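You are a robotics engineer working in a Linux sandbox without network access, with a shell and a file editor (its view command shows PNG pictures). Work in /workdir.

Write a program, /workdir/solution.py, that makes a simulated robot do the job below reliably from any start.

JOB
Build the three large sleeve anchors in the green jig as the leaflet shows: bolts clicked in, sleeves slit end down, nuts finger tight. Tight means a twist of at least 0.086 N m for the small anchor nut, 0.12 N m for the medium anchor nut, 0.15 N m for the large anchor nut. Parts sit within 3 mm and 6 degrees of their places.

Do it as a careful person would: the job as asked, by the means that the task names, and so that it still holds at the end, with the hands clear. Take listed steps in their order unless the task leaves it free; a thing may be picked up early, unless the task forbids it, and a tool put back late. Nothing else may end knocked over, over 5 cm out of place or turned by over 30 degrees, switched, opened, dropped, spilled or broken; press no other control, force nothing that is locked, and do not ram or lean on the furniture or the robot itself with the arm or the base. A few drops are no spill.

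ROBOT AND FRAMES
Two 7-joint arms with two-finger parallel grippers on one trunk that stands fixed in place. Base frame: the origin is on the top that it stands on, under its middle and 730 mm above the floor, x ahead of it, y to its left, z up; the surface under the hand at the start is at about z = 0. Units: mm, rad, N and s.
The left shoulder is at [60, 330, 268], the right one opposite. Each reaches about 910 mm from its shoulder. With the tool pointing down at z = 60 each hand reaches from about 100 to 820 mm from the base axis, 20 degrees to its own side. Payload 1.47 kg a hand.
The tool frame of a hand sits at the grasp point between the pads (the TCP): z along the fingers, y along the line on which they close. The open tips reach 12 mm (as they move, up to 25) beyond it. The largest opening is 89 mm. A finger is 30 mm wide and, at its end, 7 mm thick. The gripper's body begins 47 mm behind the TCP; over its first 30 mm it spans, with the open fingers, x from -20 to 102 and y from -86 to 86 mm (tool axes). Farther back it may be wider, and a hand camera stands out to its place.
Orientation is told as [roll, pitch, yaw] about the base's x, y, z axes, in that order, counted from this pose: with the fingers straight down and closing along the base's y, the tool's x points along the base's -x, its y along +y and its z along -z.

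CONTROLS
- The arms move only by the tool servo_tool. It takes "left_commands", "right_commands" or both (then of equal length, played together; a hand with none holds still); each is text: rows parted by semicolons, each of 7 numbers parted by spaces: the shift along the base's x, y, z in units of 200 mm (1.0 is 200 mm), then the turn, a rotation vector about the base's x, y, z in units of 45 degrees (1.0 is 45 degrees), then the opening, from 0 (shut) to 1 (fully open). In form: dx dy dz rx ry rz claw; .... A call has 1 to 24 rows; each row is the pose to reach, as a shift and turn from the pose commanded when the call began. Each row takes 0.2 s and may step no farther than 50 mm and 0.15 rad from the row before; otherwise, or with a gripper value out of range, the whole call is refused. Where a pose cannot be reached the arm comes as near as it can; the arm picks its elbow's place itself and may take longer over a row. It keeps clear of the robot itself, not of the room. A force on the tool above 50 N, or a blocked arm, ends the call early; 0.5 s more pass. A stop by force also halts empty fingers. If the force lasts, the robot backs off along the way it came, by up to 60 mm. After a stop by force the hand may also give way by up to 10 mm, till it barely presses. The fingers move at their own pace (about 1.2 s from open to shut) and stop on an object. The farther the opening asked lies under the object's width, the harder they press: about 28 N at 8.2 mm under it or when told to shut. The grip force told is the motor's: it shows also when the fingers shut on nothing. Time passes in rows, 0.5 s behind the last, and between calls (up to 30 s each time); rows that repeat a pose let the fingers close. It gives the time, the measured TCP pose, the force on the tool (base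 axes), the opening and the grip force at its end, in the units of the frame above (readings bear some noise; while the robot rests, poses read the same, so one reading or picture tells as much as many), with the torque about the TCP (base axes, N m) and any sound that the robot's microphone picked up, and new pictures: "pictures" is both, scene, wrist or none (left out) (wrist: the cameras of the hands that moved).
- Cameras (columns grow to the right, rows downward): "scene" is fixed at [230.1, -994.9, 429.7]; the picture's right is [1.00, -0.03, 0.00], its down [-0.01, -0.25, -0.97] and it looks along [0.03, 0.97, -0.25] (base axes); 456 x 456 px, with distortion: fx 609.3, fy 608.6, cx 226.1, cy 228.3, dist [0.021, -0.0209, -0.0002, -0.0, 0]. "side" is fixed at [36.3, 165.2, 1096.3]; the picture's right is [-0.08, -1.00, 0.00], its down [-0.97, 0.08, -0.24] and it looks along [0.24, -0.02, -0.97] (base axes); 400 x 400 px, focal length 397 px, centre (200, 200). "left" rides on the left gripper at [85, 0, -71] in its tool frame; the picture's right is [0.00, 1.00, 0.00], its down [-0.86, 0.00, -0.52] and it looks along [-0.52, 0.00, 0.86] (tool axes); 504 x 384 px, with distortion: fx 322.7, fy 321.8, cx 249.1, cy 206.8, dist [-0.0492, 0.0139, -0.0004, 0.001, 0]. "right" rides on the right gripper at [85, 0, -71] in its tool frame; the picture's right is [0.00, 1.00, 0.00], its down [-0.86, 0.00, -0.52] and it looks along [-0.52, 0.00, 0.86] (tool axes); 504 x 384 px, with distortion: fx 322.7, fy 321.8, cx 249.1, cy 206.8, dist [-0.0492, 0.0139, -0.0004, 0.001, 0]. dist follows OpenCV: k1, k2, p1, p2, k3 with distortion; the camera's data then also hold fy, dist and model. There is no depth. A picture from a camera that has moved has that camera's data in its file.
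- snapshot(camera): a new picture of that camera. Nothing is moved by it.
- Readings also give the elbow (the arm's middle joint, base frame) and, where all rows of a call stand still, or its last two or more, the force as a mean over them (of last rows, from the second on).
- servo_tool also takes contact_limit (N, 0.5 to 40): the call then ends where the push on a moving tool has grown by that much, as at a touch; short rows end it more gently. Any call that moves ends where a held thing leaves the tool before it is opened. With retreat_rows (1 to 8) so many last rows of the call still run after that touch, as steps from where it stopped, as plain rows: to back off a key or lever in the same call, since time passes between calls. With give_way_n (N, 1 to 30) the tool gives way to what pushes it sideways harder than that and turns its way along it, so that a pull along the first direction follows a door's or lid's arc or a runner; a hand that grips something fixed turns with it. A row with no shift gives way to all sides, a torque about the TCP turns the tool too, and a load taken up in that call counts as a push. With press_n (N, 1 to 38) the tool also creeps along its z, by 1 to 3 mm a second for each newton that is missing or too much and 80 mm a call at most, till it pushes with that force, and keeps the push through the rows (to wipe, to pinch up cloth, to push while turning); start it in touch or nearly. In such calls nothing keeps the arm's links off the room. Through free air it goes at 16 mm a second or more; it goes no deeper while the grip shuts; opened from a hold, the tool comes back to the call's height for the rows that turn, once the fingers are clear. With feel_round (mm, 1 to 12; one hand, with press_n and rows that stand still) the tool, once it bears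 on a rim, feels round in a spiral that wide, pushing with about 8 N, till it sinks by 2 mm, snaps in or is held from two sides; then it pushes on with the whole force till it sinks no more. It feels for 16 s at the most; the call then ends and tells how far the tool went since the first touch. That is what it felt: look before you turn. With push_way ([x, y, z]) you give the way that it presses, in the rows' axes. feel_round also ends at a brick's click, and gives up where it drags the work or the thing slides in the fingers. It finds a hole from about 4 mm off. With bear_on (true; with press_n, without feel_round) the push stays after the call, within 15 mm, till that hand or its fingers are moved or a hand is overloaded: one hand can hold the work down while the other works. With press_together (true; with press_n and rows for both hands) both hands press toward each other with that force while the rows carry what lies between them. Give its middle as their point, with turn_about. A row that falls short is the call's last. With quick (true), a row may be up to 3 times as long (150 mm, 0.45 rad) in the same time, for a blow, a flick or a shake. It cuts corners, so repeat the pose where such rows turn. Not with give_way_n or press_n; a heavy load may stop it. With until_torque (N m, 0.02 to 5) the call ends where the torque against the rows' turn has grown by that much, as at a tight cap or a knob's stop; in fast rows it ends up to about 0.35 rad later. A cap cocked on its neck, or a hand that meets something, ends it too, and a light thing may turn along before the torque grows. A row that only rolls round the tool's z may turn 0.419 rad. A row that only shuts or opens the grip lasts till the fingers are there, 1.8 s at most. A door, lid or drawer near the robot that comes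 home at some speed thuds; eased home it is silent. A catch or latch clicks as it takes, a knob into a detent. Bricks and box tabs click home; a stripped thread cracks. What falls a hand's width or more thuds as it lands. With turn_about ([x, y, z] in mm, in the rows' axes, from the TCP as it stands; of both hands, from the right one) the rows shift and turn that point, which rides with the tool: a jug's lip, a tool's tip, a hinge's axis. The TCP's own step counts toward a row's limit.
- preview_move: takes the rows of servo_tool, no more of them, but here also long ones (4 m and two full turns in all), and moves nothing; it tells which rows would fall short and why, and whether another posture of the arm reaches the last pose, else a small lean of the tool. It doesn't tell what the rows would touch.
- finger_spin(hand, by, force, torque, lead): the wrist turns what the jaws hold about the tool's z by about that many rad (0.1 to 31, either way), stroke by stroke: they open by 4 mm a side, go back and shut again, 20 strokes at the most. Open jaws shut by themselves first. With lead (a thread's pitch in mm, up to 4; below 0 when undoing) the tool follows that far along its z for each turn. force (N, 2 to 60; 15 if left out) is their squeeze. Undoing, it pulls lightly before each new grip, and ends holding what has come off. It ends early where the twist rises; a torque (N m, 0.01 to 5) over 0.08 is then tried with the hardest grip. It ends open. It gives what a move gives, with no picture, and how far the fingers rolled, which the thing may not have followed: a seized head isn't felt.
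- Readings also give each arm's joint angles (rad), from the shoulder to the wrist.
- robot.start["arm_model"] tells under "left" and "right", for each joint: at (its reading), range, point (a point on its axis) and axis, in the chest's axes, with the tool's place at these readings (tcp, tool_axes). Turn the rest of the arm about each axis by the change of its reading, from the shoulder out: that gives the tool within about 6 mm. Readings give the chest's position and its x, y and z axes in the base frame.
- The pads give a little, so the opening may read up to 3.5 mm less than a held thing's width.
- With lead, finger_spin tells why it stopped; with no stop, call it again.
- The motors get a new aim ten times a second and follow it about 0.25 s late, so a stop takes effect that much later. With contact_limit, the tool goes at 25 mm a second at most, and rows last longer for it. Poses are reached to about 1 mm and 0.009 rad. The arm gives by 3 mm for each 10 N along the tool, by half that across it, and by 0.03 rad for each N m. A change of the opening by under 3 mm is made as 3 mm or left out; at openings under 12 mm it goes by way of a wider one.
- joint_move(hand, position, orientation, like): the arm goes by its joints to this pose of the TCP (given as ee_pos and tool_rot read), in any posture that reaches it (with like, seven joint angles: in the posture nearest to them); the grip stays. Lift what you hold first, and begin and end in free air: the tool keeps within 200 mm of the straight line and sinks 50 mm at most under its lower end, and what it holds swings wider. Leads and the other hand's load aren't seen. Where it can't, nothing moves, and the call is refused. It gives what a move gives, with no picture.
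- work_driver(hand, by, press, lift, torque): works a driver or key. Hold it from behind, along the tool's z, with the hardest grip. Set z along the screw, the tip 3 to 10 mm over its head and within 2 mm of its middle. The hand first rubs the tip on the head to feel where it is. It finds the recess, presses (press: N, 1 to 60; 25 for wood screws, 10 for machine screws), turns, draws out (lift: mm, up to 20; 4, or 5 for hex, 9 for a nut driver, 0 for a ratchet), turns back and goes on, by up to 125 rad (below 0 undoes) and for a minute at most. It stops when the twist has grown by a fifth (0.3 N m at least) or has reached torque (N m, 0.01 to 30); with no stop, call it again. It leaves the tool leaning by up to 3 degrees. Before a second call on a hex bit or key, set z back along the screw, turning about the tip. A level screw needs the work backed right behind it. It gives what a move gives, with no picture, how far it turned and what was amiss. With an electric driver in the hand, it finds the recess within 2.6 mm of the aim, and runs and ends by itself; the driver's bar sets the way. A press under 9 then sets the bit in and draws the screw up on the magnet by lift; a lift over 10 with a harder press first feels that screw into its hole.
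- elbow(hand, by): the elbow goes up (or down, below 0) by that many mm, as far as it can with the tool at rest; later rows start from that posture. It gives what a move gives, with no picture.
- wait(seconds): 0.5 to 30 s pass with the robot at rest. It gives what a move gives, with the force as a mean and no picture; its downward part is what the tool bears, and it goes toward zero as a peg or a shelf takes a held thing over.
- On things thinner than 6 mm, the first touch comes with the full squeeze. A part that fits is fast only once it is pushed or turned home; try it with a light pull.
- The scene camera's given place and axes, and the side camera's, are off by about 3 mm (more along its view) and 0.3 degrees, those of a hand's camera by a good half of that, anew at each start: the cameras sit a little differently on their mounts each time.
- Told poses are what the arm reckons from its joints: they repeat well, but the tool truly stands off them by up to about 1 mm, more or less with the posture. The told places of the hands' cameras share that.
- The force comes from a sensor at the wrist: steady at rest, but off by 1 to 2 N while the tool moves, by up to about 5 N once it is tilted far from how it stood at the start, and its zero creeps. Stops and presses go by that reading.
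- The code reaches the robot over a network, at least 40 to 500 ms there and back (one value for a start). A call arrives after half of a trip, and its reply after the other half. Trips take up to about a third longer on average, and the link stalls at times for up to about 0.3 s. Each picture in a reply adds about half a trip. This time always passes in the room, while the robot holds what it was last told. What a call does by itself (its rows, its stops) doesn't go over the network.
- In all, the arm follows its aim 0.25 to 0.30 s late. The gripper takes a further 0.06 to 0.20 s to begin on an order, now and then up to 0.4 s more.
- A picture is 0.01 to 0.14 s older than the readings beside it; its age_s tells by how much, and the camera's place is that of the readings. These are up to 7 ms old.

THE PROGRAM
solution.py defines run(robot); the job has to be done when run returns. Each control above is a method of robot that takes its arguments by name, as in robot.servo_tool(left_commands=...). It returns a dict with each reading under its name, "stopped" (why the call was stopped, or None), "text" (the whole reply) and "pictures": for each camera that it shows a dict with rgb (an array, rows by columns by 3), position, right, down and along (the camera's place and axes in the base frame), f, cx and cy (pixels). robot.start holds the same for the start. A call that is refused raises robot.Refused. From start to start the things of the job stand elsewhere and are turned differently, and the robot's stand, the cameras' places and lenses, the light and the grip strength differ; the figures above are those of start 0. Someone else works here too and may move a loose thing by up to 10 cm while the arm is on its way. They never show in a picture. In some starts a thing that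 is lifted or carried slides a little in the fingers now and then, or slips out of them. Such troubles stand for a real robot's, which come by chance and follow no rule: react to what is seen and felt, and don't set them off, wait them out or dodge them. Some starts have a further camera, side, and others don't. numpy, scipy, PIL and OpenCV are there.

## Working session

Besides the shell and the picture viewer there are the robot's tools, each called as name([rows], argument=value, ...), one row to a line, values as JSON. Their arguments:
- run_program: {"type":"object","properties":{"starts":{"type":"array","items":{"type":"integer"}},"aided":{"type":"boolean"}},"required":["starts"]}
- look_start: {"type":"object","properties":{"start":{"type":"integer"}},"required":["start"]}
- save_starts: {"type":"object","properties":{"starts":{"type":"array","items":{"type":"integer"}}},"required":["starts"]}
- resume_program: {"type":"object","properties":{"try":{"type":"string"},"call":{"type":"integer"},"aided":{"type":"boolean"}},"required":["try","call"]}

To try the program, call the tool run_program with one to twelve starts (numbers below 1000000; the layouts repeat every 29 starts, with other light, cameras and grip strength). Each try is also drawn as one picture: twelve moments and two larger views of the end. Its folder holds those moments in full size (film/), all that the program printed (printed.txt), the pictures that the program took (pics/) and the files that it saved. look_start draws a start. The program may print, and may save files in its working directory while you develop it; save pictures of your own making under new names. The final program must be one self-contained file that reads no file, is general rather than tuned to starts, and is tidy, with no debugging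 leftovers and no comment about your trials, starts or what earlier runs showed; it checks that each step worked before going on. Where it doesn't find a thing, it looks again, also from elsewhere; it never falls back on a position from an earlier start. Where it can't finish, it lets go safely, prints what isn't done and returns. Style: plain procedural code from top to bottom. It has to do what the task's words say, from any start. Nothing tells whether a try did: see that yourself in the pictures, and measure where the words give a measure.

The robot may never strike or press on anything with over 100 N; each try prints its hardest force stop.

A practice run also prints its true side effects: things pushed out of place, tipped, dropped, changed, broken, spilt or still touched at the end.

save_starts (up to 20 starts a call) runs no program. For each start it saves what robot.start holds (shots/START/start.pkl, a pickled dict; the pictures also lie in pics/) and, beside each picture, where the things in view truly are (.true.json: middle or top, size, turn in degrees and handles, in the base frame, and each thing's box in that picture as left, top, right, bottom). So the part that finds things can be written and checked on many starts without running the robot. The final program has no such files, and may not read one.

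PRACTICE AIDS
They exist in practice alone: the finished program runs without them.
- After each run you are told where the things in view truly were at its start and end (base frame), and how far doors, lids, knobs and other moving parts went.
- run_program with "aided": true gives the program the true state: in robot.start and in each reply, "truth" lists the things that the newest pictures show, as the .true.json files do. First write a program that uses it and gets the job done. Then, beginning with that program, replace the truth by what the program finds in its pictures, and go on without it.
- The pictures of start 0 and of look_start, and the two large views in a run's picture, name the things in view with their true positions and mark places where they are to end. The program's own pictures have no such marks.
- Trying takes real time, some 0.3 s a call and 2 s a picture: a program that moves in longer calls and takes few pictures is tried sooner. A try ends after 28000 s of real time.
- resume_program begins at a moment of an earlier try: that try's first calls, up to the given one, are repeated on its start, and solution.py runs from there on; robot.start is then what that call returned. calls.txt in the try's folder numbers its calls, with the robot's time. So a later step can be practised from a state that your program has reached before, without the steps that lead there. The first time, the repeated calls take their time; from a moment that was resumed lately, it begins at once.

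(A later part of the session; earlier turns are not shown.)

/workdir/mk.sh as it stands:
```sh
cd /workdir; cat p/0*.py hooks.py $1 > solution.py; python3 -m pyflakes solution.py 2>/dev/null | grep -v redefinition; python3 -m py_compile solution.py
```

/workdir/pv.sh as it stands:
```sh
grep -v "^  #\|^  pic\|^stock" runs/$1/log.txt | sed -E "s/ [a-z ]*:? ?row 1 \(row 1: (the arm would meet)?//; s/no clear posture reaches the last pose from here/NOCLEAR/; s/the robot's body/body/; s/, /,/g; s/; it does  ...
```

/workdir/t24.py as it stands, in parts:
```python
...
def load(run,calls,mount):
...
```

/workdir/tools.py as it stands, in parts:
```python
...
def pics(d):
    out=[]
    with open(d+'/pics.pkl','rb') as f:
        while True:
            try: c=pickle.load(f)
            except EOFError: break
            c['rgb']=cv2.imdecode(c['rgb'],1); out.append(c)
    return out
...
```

resume_program(try="032_start137", call=338)

```text
start 137: the program ran to its end; ended at 1124 s after 518 calls; force stops 0; side effects: none; picture: runs/042_start137/film.png
truly, at the start (base frame, mm): small slit sleeve middle [162.0, 200.0, 29.0], turned -100.0 degrees; small anchor washer middle [231.0, -358.0, 19.0], turned -89.0 degrees; medium slit sleeve middle [519.0, 310.0, 35.0], turned 176.0 degrees; medium anchor washer middle [227.0, -226.0, 19.0], turned -89.0 degrees; large slit sleeve middle [242.0, 191.0, 50.0], turned 167.0 degrees; large anchor washer middle [229.0, -292.0, 19.0], turned -89.0 degrees; small cone bolt middle [345.0, 195.0, 54.0], turned -90.0 degrees; small anchor nut middle [170.0, -85.0, 5.0], turned 137.0 degrees; medium cone bolt middle [345.0, 305.0, 62.0], turned -90.0 degrees; medium anchor nut middle [478.0, -329.0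, 6.0], turned 163.0 degrees; large cone bolt middle [345.0, 250.0, 69.0], turned -90.0 degrees; large anchor nut middle [380.0, 14.0, 8.0], turned -141.0 degrees; sleeve anchor leaflet middle [537.0, -74.0, 133.0], turned -95.0 degrees; bolt and sleeve board middle [310.0, 250.0, 15.0], turned -90.0 degrees; nut and washer board middle [194.0, -292.0, 11.0], turned -89.0 degrees
truly, at the end (base frame, mm): small slit sleeve middle [290.0, 55.0, 61.0], turned 21.0 degrees; small anchor washer middle [231.0, -358.0, 19.0], turned -89.0 degrees; medium slit sleeve middle [290.0, -30.0, 67.0], turned 116.0 degrees; medium anchor washer middle [227.0, -226.0, 19.0], turned -89.0 degrees; large slit sleeve middle [290.0, -115.0, 73.0], turned 31.0 degrees; large anchor washer middle [229.0, -292.0, 19.0], turned -89.0 degrees; small cone bolt middle [290.0, 55.0, 59.0], turned -104.0 degrees; small anchor nut middle [170.0, -85.0, 5.0], turned 137.0 degrees; medium cone bolt middle [290.0, -30.0, 67.0], turned -136.0 degrees; medium anchor nut middle [478.0, -329.0, 6.0], turned 163.0 degrees; large cone bolt middle [290.0, -115.0, 74.0], turned -139.0 degrees; large anchor nut middle [380.0, 14.0, 8.0], turned -141.0 degrees
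```

```bash
cd /workdir && sh pv.sh 042_start137 | grep -v "^preview" | head -60; cp -r p p_042; sh mk.sh; cat ev.sh
```

```text
== small sleeve
== small sleeve
NO GRIP [66.05,250.95,7.37] [0.94,0.33,-0.0]
drag right [123.07,257.12,36.94] [90.0,0.0,0.0] -2.62 [0.74,0.42,-0.0]
touch [0.53,-2.82,4.16] None
dragged [90.93,-2.12,-8.94] None
== small sleeve
== small sleeve
NO GRIP [66.44,250.87,8.36] [0.94,0.35,-0.02]
drag left [70.8,242.42,39.85] [90.0,0.0,0.0] 3.14 [0.7,-0.0,0.0]
touch [-0.7,-0.82,4.05] None
dragged [0.5,-0.42,3.25] None
== small sleeve
== small sleeve
NO GRIP [66.36,251.13,8.27] [0.94,0.33,-0.02]
drag right [77.46,241.02,37.96] [90.0,0.0,0.0] -2.62 [0.74,0.42,-0.0]
touch [1.04,-1.22,-3.26] stopped in row 6 (right hand): the force on the tool changed by as much as was asked; the commanded pose now lies on the row'
dragged [91.34,-1.62,-3.16] None
== small sleeve
== small sleeve
slit small sleeve -0.01 -0.5899999737739563
refit small sleeve [155.5,246.19,7.42] [209.9,264.45,8.0] 0.01 1.11
grip right [190.17,257.73,30.47] 0.33 [-0.26,0.75,0.0]
set down [158.32,135.0,30.23] -0.0 [0.0,0.78,-0.0]
hold small sleeve [1.5,-0.7] 1.02 1.04
== small sleeve
slit small sleeve 0.01 0.6600000262260437
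refit small sleeve [178.7,135.3,8.0] [179.19,134.05,8.0] 0.01 1.23
grip right [142.22,134.22,30.34] 3.14 [-0.0,-0.78,0.0]
set down [160.97,95.99,37.54] 2.09 [0.67,0.39,-0.0]
hold small sleeve [-1.5,8.8] 0.79 0.93
== small sleeve
slit small sleeve 1.0 0.33000001311302185
refit small sleeve [149.79,115.31,0.0] [149.69,116.05,-0.0] 1.0 1.04
grip right [148.7,115.07,51.21] -2.36 [0.11,-0.11,0.0]
hold small sleeve [0.5,-0.2] 0.86 0.86
aim [289.31,53.81,82.6] -2.09 [0.13,-0.08,0.0]
home 0.1
slit small sleeve 1.0 0.33000001311302185
sits small sleeve [0.26,-0.54,0.18] 0.65
python3 /workdir/ev.py $@ | sed -E 's/( drag REF.{0,8} TF){2,}/ dragTF*/g; s/( TF){3,}/ TF*/g; s/( REF){2,}/ REF*/g; s/ p[0-9]+\*//g; s/S12//g'
```

run_program(starts=[150,151,152,153,154,155,156,166,168,173])

```text
start 150: the program ran to its end; ended at 1429 s after 454 calls; force stops 0; side effects: none; picture: runs/043_start150/film.png
truly, at the start (base frame, mm): small slit sleeve middle [187.0, 602.0, 29.0], turned -48.0 degrees; small anchor washer middle [227.0, -175.0, 19.0], turned -117.0 degrees; medium slit sleeve middle [181.0, 280.0, 35.0], turned -47.0 degrees; medium anchor washer middle [286.0, -57.0, 19.0], turned -117.0 degrees; large slit sleeve middle [273.0, 534.0, 50.0], turned 72.0 degrees; large anchor washer middle [257.0, -116.0, 19.0], turned -117.0 degrees; small cone bolt middle [382.0, 494.0, 54.0], turned -75.0 degrees; small anchor nut middle [415.0, 72.0, 5.0], turned -55.0 degrees; medium cone bolt middle [354.0, 600.0, 62.0], turned -75.0 degrees; medium anchor nut middle [221.0, 132.0, 6.0], turned 106.0 degrees; large cone bolt middle [368.0, 547.0, 69.0], turned -75.0 degrees; large anchor nut middle [397.0, -12.0, 8.0], turned -39.0 degrees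; bolt and sleeve board middle [334.0, 538.0, 15.0], turned -75.0 degrees; sleeve anchor leaflet middle [587.0, 220.0, 133.0], turned -101.0 degrees; nut and washer board middle [225.0, -100.0, 11.0], turned -117.0 degrees
truly, at the end (base frame, mm): small slit sleeve middle [290.0, 305.0, 61.0], turned -137.0 degrees; small anchor washer middle [290.0, 305.0, 92.0], turned -56.0 degrees; medium slit sleeve middle [290.0, 220.0, 67.0], turned -17.0 degrees; medium anchor washer middle [290.0, 220.0, 104.0], turned -87.0 degrees; large slit sleeve middle [290.0, 135.0, 73.0], turned -18.0 degrees; large anchor washer middle [290.0, 135.0, 116.0], turned -102.0 degrees; small cone bolt middle [290.0, 305.0, 59.0], turned -100.0 degrees; small anchor nut middle [290.0, 305.0, 98.0], turned 115.0 degrees; medium cone bolt middle [290.0, 220.0, 67.0], turned -151.0 degrees; medium anchor nut middle [290.0, 220.0, 111.0], turned -132.0 degrees; large cone bolt middle [290.0, 135.0, 74.0], turned -145.0 degrees; large anchor nut middle [290.0, 135.0, 125.0], turned -148.0 degrees

start 151: the program ran to its end; ended at 1460 s after 505 calls; force stops 0; side effects: none; picture: runs/043_start151/film.png
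truly, at the start (base frame, mm): small slit sleeve middle [199.0, 382.0, 29.0], turned 74.0 degrees; small anchor washer middle [206.0, -148.0, 19.0], turned -108.0 degrees; medium slit sleeve middle [439.0, 497.0, 10.0], turned -112.0 degrees; medium anchor washer middle [248.0, -23.0, 19.0], turned -108.0 degrees; large slit sleeve middle [367.0, 304.0, 41.0], turned -26.0 degrees; large anchor washer middle [227.0, -86.0, 19.0], turned -108.0 degrees; small cone bolt middle [354.0, 486.0, 54.0], turned -108.0 degrees; small anchor nut middle [340.0, 62.0, 5.0], turned -134.0 degrees; medium cone bolt middle [388.0, 591.0, 62.0], turned -108.0 degrees; medium anchor nut middle [197.0, 88.0, 6.0], turned -121.0 degrees; large cone bolt middle [371.0, 538.0, 69.0], turned -108.0 degrees; large anchor nut middle [413.0, -157.0, 8.0], turned 37.0 degrees; sleeve anchor leaflet middle [566.0, 191.0, 133.0], turned -95.0 degrees; bolt and sleeve board middle [338.0, 550.0, 15.0], turned -108.0 degrees; nut and washer board middle [194.0, -75.0, 11.0], turned -108.0 degrees
truly, at the end (base frame, mm): small slit sleeve middle [289.0, 305.0, 61.0], turned 70.0 degrees; small anchor washer middle [290.0, 305.0, 92.0], turned 68.0 degrees; medium slit sleeve middle [290.0, 220.0, 67.0], turned 151.0 degrees; medium anchor washer middle [290.0, 220.0, 104.0], turned -78.0 degrees; large slit sleeve middle [290.0, 135.0, 73.0], turned -71.0 degrees; large anchor washer middle [290.0, 135.0, 116.0], turned -78.0 degrees; small cone bolt middle [290.0, 305.0, 59.0], turned -145.0 degrees; small anchor nut middle [290.0, 305.0, 98.0], turned -57.0 degrees; medium cone bolt middle [290.0, 220.0, 67.0], turned 177.0 degrees; medium anchor nut middle [290.0, 220.0, 111.0],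 turned -131.0 degrees; large cone bolt middle [290.0, 135.0, 74.0], turned -171.0 degrees; large anchor nut middle [290.0, 135.0, 125.0], turned -148.0 degrees

start 152: the program ran to its end; ended at 1564 s after 599 calls; force stops 0; side effects: none; picture: runs/043_start152/film.png
truly, at the start (base frame, mm): small slit sleeve middle [114.0, 177.0, 29.0], turned 155.0 degrees; small anchor washer middle [345.0, -226.0, 19.0], turned -90.0 degrees; medium slit sleeve middle [449.0, 453.0, 35.0], turned -8.0 degrees; medium anchor washer middle [345.0, -94.0, 19.0], turned -90.0 degrees; large slit sleeve middle [190.0, 166.0, 41.0], turned 73.0 degrees; large anchor washer middle [345.0, -160.0, 19.0], turned -90.0 degrees; small cone bolt middle [345.0, 345.0, 54.0], turned -90.0 degrees; small anchor nut middle [516.0, -61.0, 5.0], turned -102.0 degrees; medium cone bolt middle [345.0, 455.0, 62.0], turned -90.0 degrees; medium anchor nut middle [189.0, -76.0, 6.0], turned -166.0 degrees; large cone bolt middle [345.0, 400.0, 69.0], turned -90.0 degrees; large anchor nut middle [125.0, -212.0, 8.0], turned -80.0 degrees; bolt and sleeve board middle [310.0, 400.0, 15.0], turned -90.0 degrees; sleeve anchor leaflet middle [550.0, 186.0, 133.0], turned -95.0 degrees; nut and washer board middle [310.0, -160.0, 11.0], turned -90.0 degrees
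truly, at the end (base frame, mm): small slit sleeve middle [290.0, 205.0, 61.0], turned -172.0 degrees; small anchor washer middle [291.0, 205.0, 92.0], turned -59.0 degrees; medium slit sleeve middle [290.0, 120.0, 67.0], turned -68.0 degrees; medium anchor washer middle [291.0, 120.0, 104.0], turned -75.0 degrees; large slit sleeve middle [290.0, 35.0, 73.0], turned -8.0 degrees; large anchor washer middle [291.0, 35.0, 116.0], turned -60.0 degrees; small cone bolt middle [290.0, 205.0, 59.0], turned -120.0 degrees; small anchor nut middle [290.0, 205.0, 98.0], turned -25.0 degrees; medium cone bolt middle [290.0, 120.0, 67.0], turned -165.0 degrees; medium anchor nut middle [290.0, 120.0, 111.0], turned -145.0 degrees; large cone bolt middle [290.0, 35.0, 74.0], turned -146.0 degrees; large anchor nut middle [290.0, 35.0, 125.0], turned 2.0 degrees

start 153: the program ran to its end; ended at 1468 s after 563 calls; force stops 0; side effects: none; picture: runs/043_start153/film.png
truly, at the start (base frame, mm): small slit sleeve middle [473.0, 428.0, 29.0], turned -78.0 degrees; small anchor washer middle [289.0, -121.0, 19.0], turned -54.0 degrees; medium slit sleeve middle [240.0, 370.0, 10.0], turned -112.0 degrees; medium anchor washer middle [211.0, -14.0, 19.0], turned -54.0 degrees; large slit sleeve middle [213.0, 332.0, 41.0], turned 27.0 degrees; large anchor washer middle [250.0, -67.0, 19.0], turned -54.0 degrees; small cone bolt middle [263.0, 488.0, 54.0], turned -69.0 degrees; small anchor nut middle [369.0, 112.0, 5.0], turned 5.0 degrees; medium cone bolt middle [223.0, 590.0, 62.0], turned -69.0 degrees; medium anchor nut middle [175.0, 15.0, 12.0], turned 121.0 degrees; large cone bolt middle [243.0, 539.0, 69.0], turned -69.0 degrees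; large anchor nut middle [394.0, -199.0, 8.0], turned 27.0 degrees; sleeve anchor leaflet middle [555.0, 113.0, 133.0], turned -88.0 degrees; bolt and sleeve board middle [210.0, 526.0, 15.0], turned -69.0 degrees; nut and washer board middle [222.0, -88.0, 11.0], turned -54.0 degrees
truly, at the end (base frame, mm): small slit sleeve middle [290.0, 305.0, 61.0], turned -123.0 degrees; small anchor washer middle [290.0, 305.0, 92.0], turned 6.0 degrees; medium slit sleeve middle [290.0, 220.0, 67.0], turned -61.0 degrees; medium anchor washer middle [290.0, 220.0, 104.0], turned -24.0 degrees; large slit sleeve middle [290.0, 135.0, 73.0], turned -32.0 degrees; large anchor washer middle [291.0, 135.0, 116.0], turned -38.0 degrees; small cone bolt middle [290.0, 305.0, 59.0], turned -103.0 degrees; small anchor nut middle [290.0, 305.0, 98.0], turned 55.0 degrees; medium cone bolt middle [290.0, 220.0, 67.0], turned -157.0 degrees; medium anchor nut middle [290.0, 220.0, 111.0], turned 169.0 degrees; large cone bolt middle [290.0, 135.0, 74.0], turned -167.0 degrees; large anchor nut middle [290.0, 135.0, 125.0], turned -104.0 degrees

start 154: the program ran to its end; ended at 1217 s after 423 calls; force stops 0; side effects: none; picture: runs/043_start154/film.png
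truly, at the start (base frame, mm): small slit sleeve middle [203.0, 268.0, 29.0], turned -144.0 degrees; small anchor washer middle [274.0, -441.0, 19.0], turned -93.0 degrees; medium slit sleeve middle [290.0, 332.0, 35.0], turned -117.0 degrees; medium anchor washer middle [280.0, -309.0, 19.0], turned -93.0 degrees; large slit sleeve middle [452.0, 270.0, 41.0], turned -41.0 degrees; large anchor washer middle [277.0, -375.0, 19.0], turned -93.0 degrees; small cone bolt middle [345.0, 145.0, 54.0], turned -90.0 degrees; small anchor nut middle [414.0, -110.0, 5.0], turned -6.0 degrees; medium cone bolt middle [345.0, 255.0, 62.0], turned -90.0 degrees; medium anchor nut middle [365.0, -212.0, 6.0], turned 10.0 degrees; large cone bolt middle [345.0, 200.0, 69.0], turned -90.0 degrees; large anchor nut middle [124.0, -78.0, 8.0], turned -91.0 degrees; sleeve anchor leaflet middle [570.0, 14.0, 133.0], turned -88.0 degrees; bolt and sleeve board middle [310.0, 200.0, 15.0], turned -90.0 degrees; nut and washer board middle [242.0, -373.0, 11.0], turned -93.0 degrees
truly, at the end (base frame, mm): small slit sleeve middle [290.0, 5.0, 61.0], turned -174.0 degrees; small anchor washer middle [290.0, 6.0, 92.0], turned -13.0 degrees; medium slit sleeve middle [290.0, -80.0, 67.0], turned -176.0 degrees; medium anchor washer middle [290.0, -79.0, 104.0], turned -49.0 degrees; large slit sleeve middle [290.0, -165.0, 73.0], turned -25.0 degrees; large anchor washer middle [290.0, -165.0, 116.0], turned -47.0 degrees; small cone bolt middle [290.0, 5.0, 59.0], turned -120.0 degrees; small anchor nut middle [290.0, 5.0, 98.0], turned -56.0 degrees; medium cone bolt middle [290.0, -80.0, 67.0], turned -137.0 degrees; medium anchor nut middle [290.0, -80.0, 111.0], turned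 63.0 degrees; large cone bolt middle [290.0, -165.0, 74.0], turned -119.0 degrees; large anchor nut middle [290.0, -165.0, 125.0], turned 153.0 degrees

start 155: the program ran to its end; ended at 1353 s after 484 calls; force stops 0; side effects: none; picture: runs/043_start155/film.png
truly, at the start (base frame, mm): small slit sleeve middle [453.0, 410.0, 29.0], turned -3.0 degrees; small anchor washer middle [390.0, -359.0, 19.0], turned -94.0 degrees; medium slit sleeve middle [388.0, 463.0, 35.0], turned 166.0 degrees; medium anchor washer middle [399.0, -227.0, 19.0], turned -94.0 degrees; large slit sleeve middle [153.0, 5.0, 41.0], turned -63.0 degrees; large anchor washer middle [394.0, -293.0, 19.0], turned -94.0 degrees; small cone bolt middle [281.0, 264.0, 54.0], turned -87.0 degrees; small anchor nut middle [168.0, 53.0, 5.0], turned -95.0 degrees; medium cone bolt middle [276.0, 374.0, 62.0], turned -87.0 degrees; medium anchor nut middle [112.0, -146.0, 6.0], turned 174.0 degrees; large cone bolt middle [278.0, 319.0, 69.0], turned -87.0 degrees; large anchor nut middle [397.0, -102.0, 8.0], turned 82.0 degrees; sleeve anchor leaflet middle [587.0, 91.0, 133.0], turned -84.0 degrees; bolt and sleeve board middle [243.0, 317.0, 15.0], turned -87.0 degrees; nut and washer board middle [359.0, -290.0, 11.0], turned -94.0 degrees
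truly, at the end (base frame, mm): small slit sleeve middle [290.0, 105.0, 61.0], turned -63.0 degrees; small anchor washer middle [290.0, 105.0, 92.0], turned -34.0 degrees; medium slit sleeve middle [290.0, 20.0, 67.0], turned 92.0 degrees; medium anchor washer middle [290.0, 20.0, 104.0], turned -46.0 degrees; large slit sleeve middle [290.0, -65.0, 73.0], turned -92.0 degrees; large anchor washer middle [290.0, -65.0, 116.0], turned -53.0 degrees; small cone bolt middle [290.0, 105.0, 59.0], turned -119.0 degrees; small anchor nut middle [290.0, 105.0, 98.0], turned -49.0 degrees; medium cone bolt middle [290.0, 20.0, 67.0], turned -162.0 degrees; medium anchor nut middle [290.0, 20.0, 111.0], turned -116.0 degrees; large cone bolt middle [290.0, -65.0, 74.0], turned -139.0 degrees; large anchor nut middle [290.0, -65.0, 125.0], turned -102.0 degrees

start 156: the program ran to its end; ended at 1284 s after 452 calls; force stops 0; side effects: none; picture: runs/043_start156/film.png
truly, at the start (base frame, mm): small slit sleeve middle [418.0, 241.0, 29.0], turned -180.0 degrees; small anchor washer middle [274.0, -341.0, 19.0], turned -75.0 degrees; medium slit sleeve middle [407.0, 41.0, 35.0], turned 11.0 degrees; medium anchor washer middle [240.0, -214.0, 19.0], turned -75.0 degrees; large slit sleeve middle [163.0, 350.0, 41.0], turned 149.0 degrees; large anchor washer middle [257.0, -278.0, 19.0], turned -75.0 degrees; small cone bolt middle [345.0, 245.0, 54.0], turned -90.0 degrees; small anchor nut middle [362.0, 100.0, 5.0], turned -68.0 degrees; medium cone bolt middle [345.0, 355.0, 62.0], turned -90.0 degrees; medium anchor nut middle [389.0, -123.0, 6.0], turned -138.0 degrees; large cone bolt middle [345.0, 300.0, 69.0], turned -90.0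 degrees; large anchor nut middle [152.0, -107.0, 8.0], turned 130.0 degrees; sleeve anchor leaflet middle [576.0, 75.0, 133.0], turned -98.0 degrees; bolt and sleeve board middle [310.0, 300.0, 15.0], turned -90.0 degrees; nut and washer board middle [223.0, -287.0, 11.0], turned -75.0 degrees
truly, at the end (base frame, mm): small slit sleeve middle [290.0, 105.0, 61.0], turned 163.0 degrees; small anchor washer middle [290.0, 105.0, 92.0], turned -15.0 degrees; medium slit sleeve middle [290.0, 20.0, 67.0], turned 11.0 degrees; medium anchor washer middle [290.0, 20.0, 104.0], turned -46.0 degrees; large slit sleeve middle [290.0, -65.0, 73.0], turned -1.0 degrees; large anchor washer middle [290.0, -64.0, 116.0], turned -45.0 degrees; small cone bolt middle [290.0, 105.0, 59.0], turned -120.0 degrees; small anchor nut middle [290.0, 105.0, 98.0], turned -50.0 degrees; medium cone bolt middle [290.0, 20.0, 67.0], turned -150.0 degrees; medium anchor nut middle [290.0, 20.0, 111.0], turned -60.0 degrees; large cone bolt middle [290.0, -65.0, 74.0], turned -139.0 degrees; large anchor nut middle [290.0, -65.0, 125.0], turned -131.0 degrees

start 166: the program ran to its end; ended at 1270 s after 465 calls; force stops 0; side effects: none; picture: runs/043_start166/film.png
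truly, at the start (base frame, mm): small slit sleeve middle [162.0, 200.0, 29.0], turned -100.0 degrees; small anchor washer middle [231.0, -358.0, 19.0], turned -89.0 degrees; medium slit sleeve middle [519.0, 310.0, 35.0], turned 176.0 degrees; medium anchor washer middle [227.0, -226.0, 19.0], turned -89.0 degrees; large slit sleeve middle [242.0, 191.0, 50.0], turned 167.0 degrees; large anchor washer middle [229.0, -292.0, 19.0], turned -89.0 degrees; small cone bolt middle [345.0, 195.0, 54.0], turned -90.0 degrees; small anchor nut middle [170.0, -85.0, 5.0], turned 137.0 degrees; medium cone bolt middle [345.0, 305.0, 62.0], turned -90.0 degrees; medium anchor nut middle [478.0, -329.0, 6.0], turned 163.0 degrees; large cone bolt middle [345.0, 250.0, 69.0], turned -90.0 degrees; large anchor nut middle [380.0, 14.0, 8.0], turned -141.0 degrees; sleeve anchor leaflet middle [537.0, -74.0, 133.0], turned -95.0 degrees; bolt and sleeve board middle [310.0, 250.0, 15.0], turned -90.0 degrees; nut and washer board middle [194.0, -292.0, 11.0], turned -89.0 degrees
truly, at the end (base frame, mm): small slit sleeve middle [290.0, 55.0, 61.0], turned -97.0 degrees; medium slit sleeve middle [290.0, -30.0, 67.0], turned 108.0 degrees; medium anchor washer middle [290.0, -30.0, 104.0], turned -148.0 degrees; large slit sleeve middle [290.0, -115.0, 73.0], turned 136.0 degrees; large anchor washer middle [290.0, -115.0, 116.0], turned -60.0 degrees; small cone bolt middle [290.0, 55.0, 59.0], turned -105.0 degrees; small anchor nut middle [290.0, 55.0, 98.0], turned 165.0 degrees; medium cone bolt middle [290.0, -30.0, 67.0], turned -150.0 degrees; medium anchor nut middle [290.0, -30.0, 111.0], turned 6.0 degrees; large cone bolt middle [290.0, -115.0, 74.0], turned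 -137.0 degrees; large anchor nut middle [290.0, -115.0, 125.0], turned -71.0 degrees

start 168: the program ran to its end; ended at 1305 s after 439 calls; force stops 0; side effects: none; picture: runs/043_start168/film.png
truly, at the start (base frame, mm): small slit sleeve middle [360.0, 112.0, 29.0], turned 42.0 degrees; small anchor washer middle [360.0, -340.0, 19.0], turned -92.0 degrees; medium slit sleeve middle [160.0, 247.0, 35.0], turned -84.0 degrees; medium anchor washer middle [364.0, -208.0, 19.0], turned -92.0 degrees; large slit sleeve middle [201.0, 189.0, 41.0], turned -141.0 degrees; large anchor washer middle [362.0, -274.0, 19.0], turned -92.0 degrees; small cone bolt middle [369.0, 300.0, 54.0], turned -67.0 degrees; small anchor nut middle [117.0, -224.0, 5.0], turned -3.0 degrees; medium cone bolt middle [325.0, 401.0, 62.0], turned -67.0 degrees; medium anchor nut middle [258.0, -344.0, 15.0], turned 141.0 degrees; large cone bolt middle [347.0, 350.0, 69.0], turned -67.0 degrees; large anchor nut middle [126.0, -169.0, 8.0], turned 8.0 degrees; sleeve anchor leaflet middle [589.0, -4.0, 133.0], turned -87.0 degrees; nut and washer board middle [327.0, -273.0, 11.0], turned -92.0 degrees; bolt and sleeve board middle [315.0, 336.0, 15.0], turned -67.0 degrees
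truly, at the end (base frame, mm): small slit sleeve middle [290.0, 105.0, 61.0], turned 28.0 degrees; small anchor washer middle [290.0, 105.0, 92.0], turned -33.0 degrees; medium slit sleeve middle [290.0, 20.0, 67.0], turned -99.0 degrees; medium anchor washer middle [291.0, 20.0, 104.0], turned -46.0 degrees; large slit sleeve middle [290.0, -65.0, 73.0], turned -141.0 degrees; large anchor washer middle [290.0, -65.0, 116.0], turned -61.0 degrees; small cone bolt middle [290.0, 105.0, 59.0], turned -112.0 degrees; small anchor nut middle [290.0, 105.0, 98.0], turned -102.0 degrees; medium cone bolt middle [290.0, 20.0, 67.0], turned -141.0 degrees; medium anchor nut middle [290.0, 20.0, 111.0], turned 120.0 degrees; large cone bolt middle [290.0, -65.0, 74.0], turned -141.0 degrees; large anchor nut middle [290.0, -65.0, 125.0], turned 171.0 degrees

start 173: the program ran to its end; ended at 1383 s after 445 calls; force stops 0; side effects: none; picture: runs/043_start173/film.png
truly, at the start (base frame, mm): small slit sleeve middle [243.0, 99.0, 29.0], turned 59.0 degrees; small anchor washer middle [291.0, -405.0, 19.0], turned -89.0 degrees; medium slit sleeve middle [197.0, -15.0, 35.0], turned -54.0 degrees; medium anchor washer middle [289.0, -273.0, 19.0], turned -89.0 degrees; large slit sleeve middle [61.0, 168.0, 41.0], turned 112.0 degrees; large anchor washer middle [290.0, -339.0, 19.0], turned -89.0 degrees; small cone bolt middle [348.0, 245.0, 54.0], turned -80.0 degrees; small anchor nut middle [367.0, 27.0, 5.0], turned 121.0 degrees; medium cone bolt middle [328.0, 353.0, 62.0], turned -80.0 degrees; medium anchor nut middle [442.0, -351.0, 6.0], turned -17.0 degrees; large cone bolt middle [338.0, 299.0, 69.0], turned -80.0 degrees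; large anchor nut middle [172.0, -336.0, 13.0], turned -66.0 degrees; sleeve anchor leaflet middle [517.0, -59.0, 133.0], turned -94.0 degrees; nut and washer board middle [255.0, -339.0, 11.0], turned -89.0 degrees; bolt and sleeve board middle [304.0, 293.0, 15.0], turned -80.0 degrees
truly, at the end (base frame, mm): small slit sleeve middle [290.0, 55.0, 61.0], turned 25.0 degrees; small anchor washer middle [290.0, 55.0, 92.0], turned -55.0 degrees; medium slit sleeve middle [291.0, -30.0, 67.0], turned -39.0 degrees; medium anchor washer middle [291.0, -30.0, 104.0], turned -59.0 degrees; large slit sleeve middle [291.0, -115.0, 73.0], turned -158.0 degrees; large anchor washer middle [290.0, -114.0, 116.0], turned -44.0 degrees; small cone bolt middle [290.0, 55.0, 59.0], turned -109.0 degrees; small anchor nut middle [290.0, 55.0, 98.0], turned -59.0 degrees; medium cone bolt middle [290.0, -30.0, 67.0], turned -139.0 degrees; medium anchor nut middle [290.0, -30.0, 111.0], turned 108.0 degrees; large cone bolt middle [290.0, -115.0, 74.0], turned -138.0 degrees; large anchor nut middle [290.0, -115.0, 125.0], turned -133.0 degrees
```

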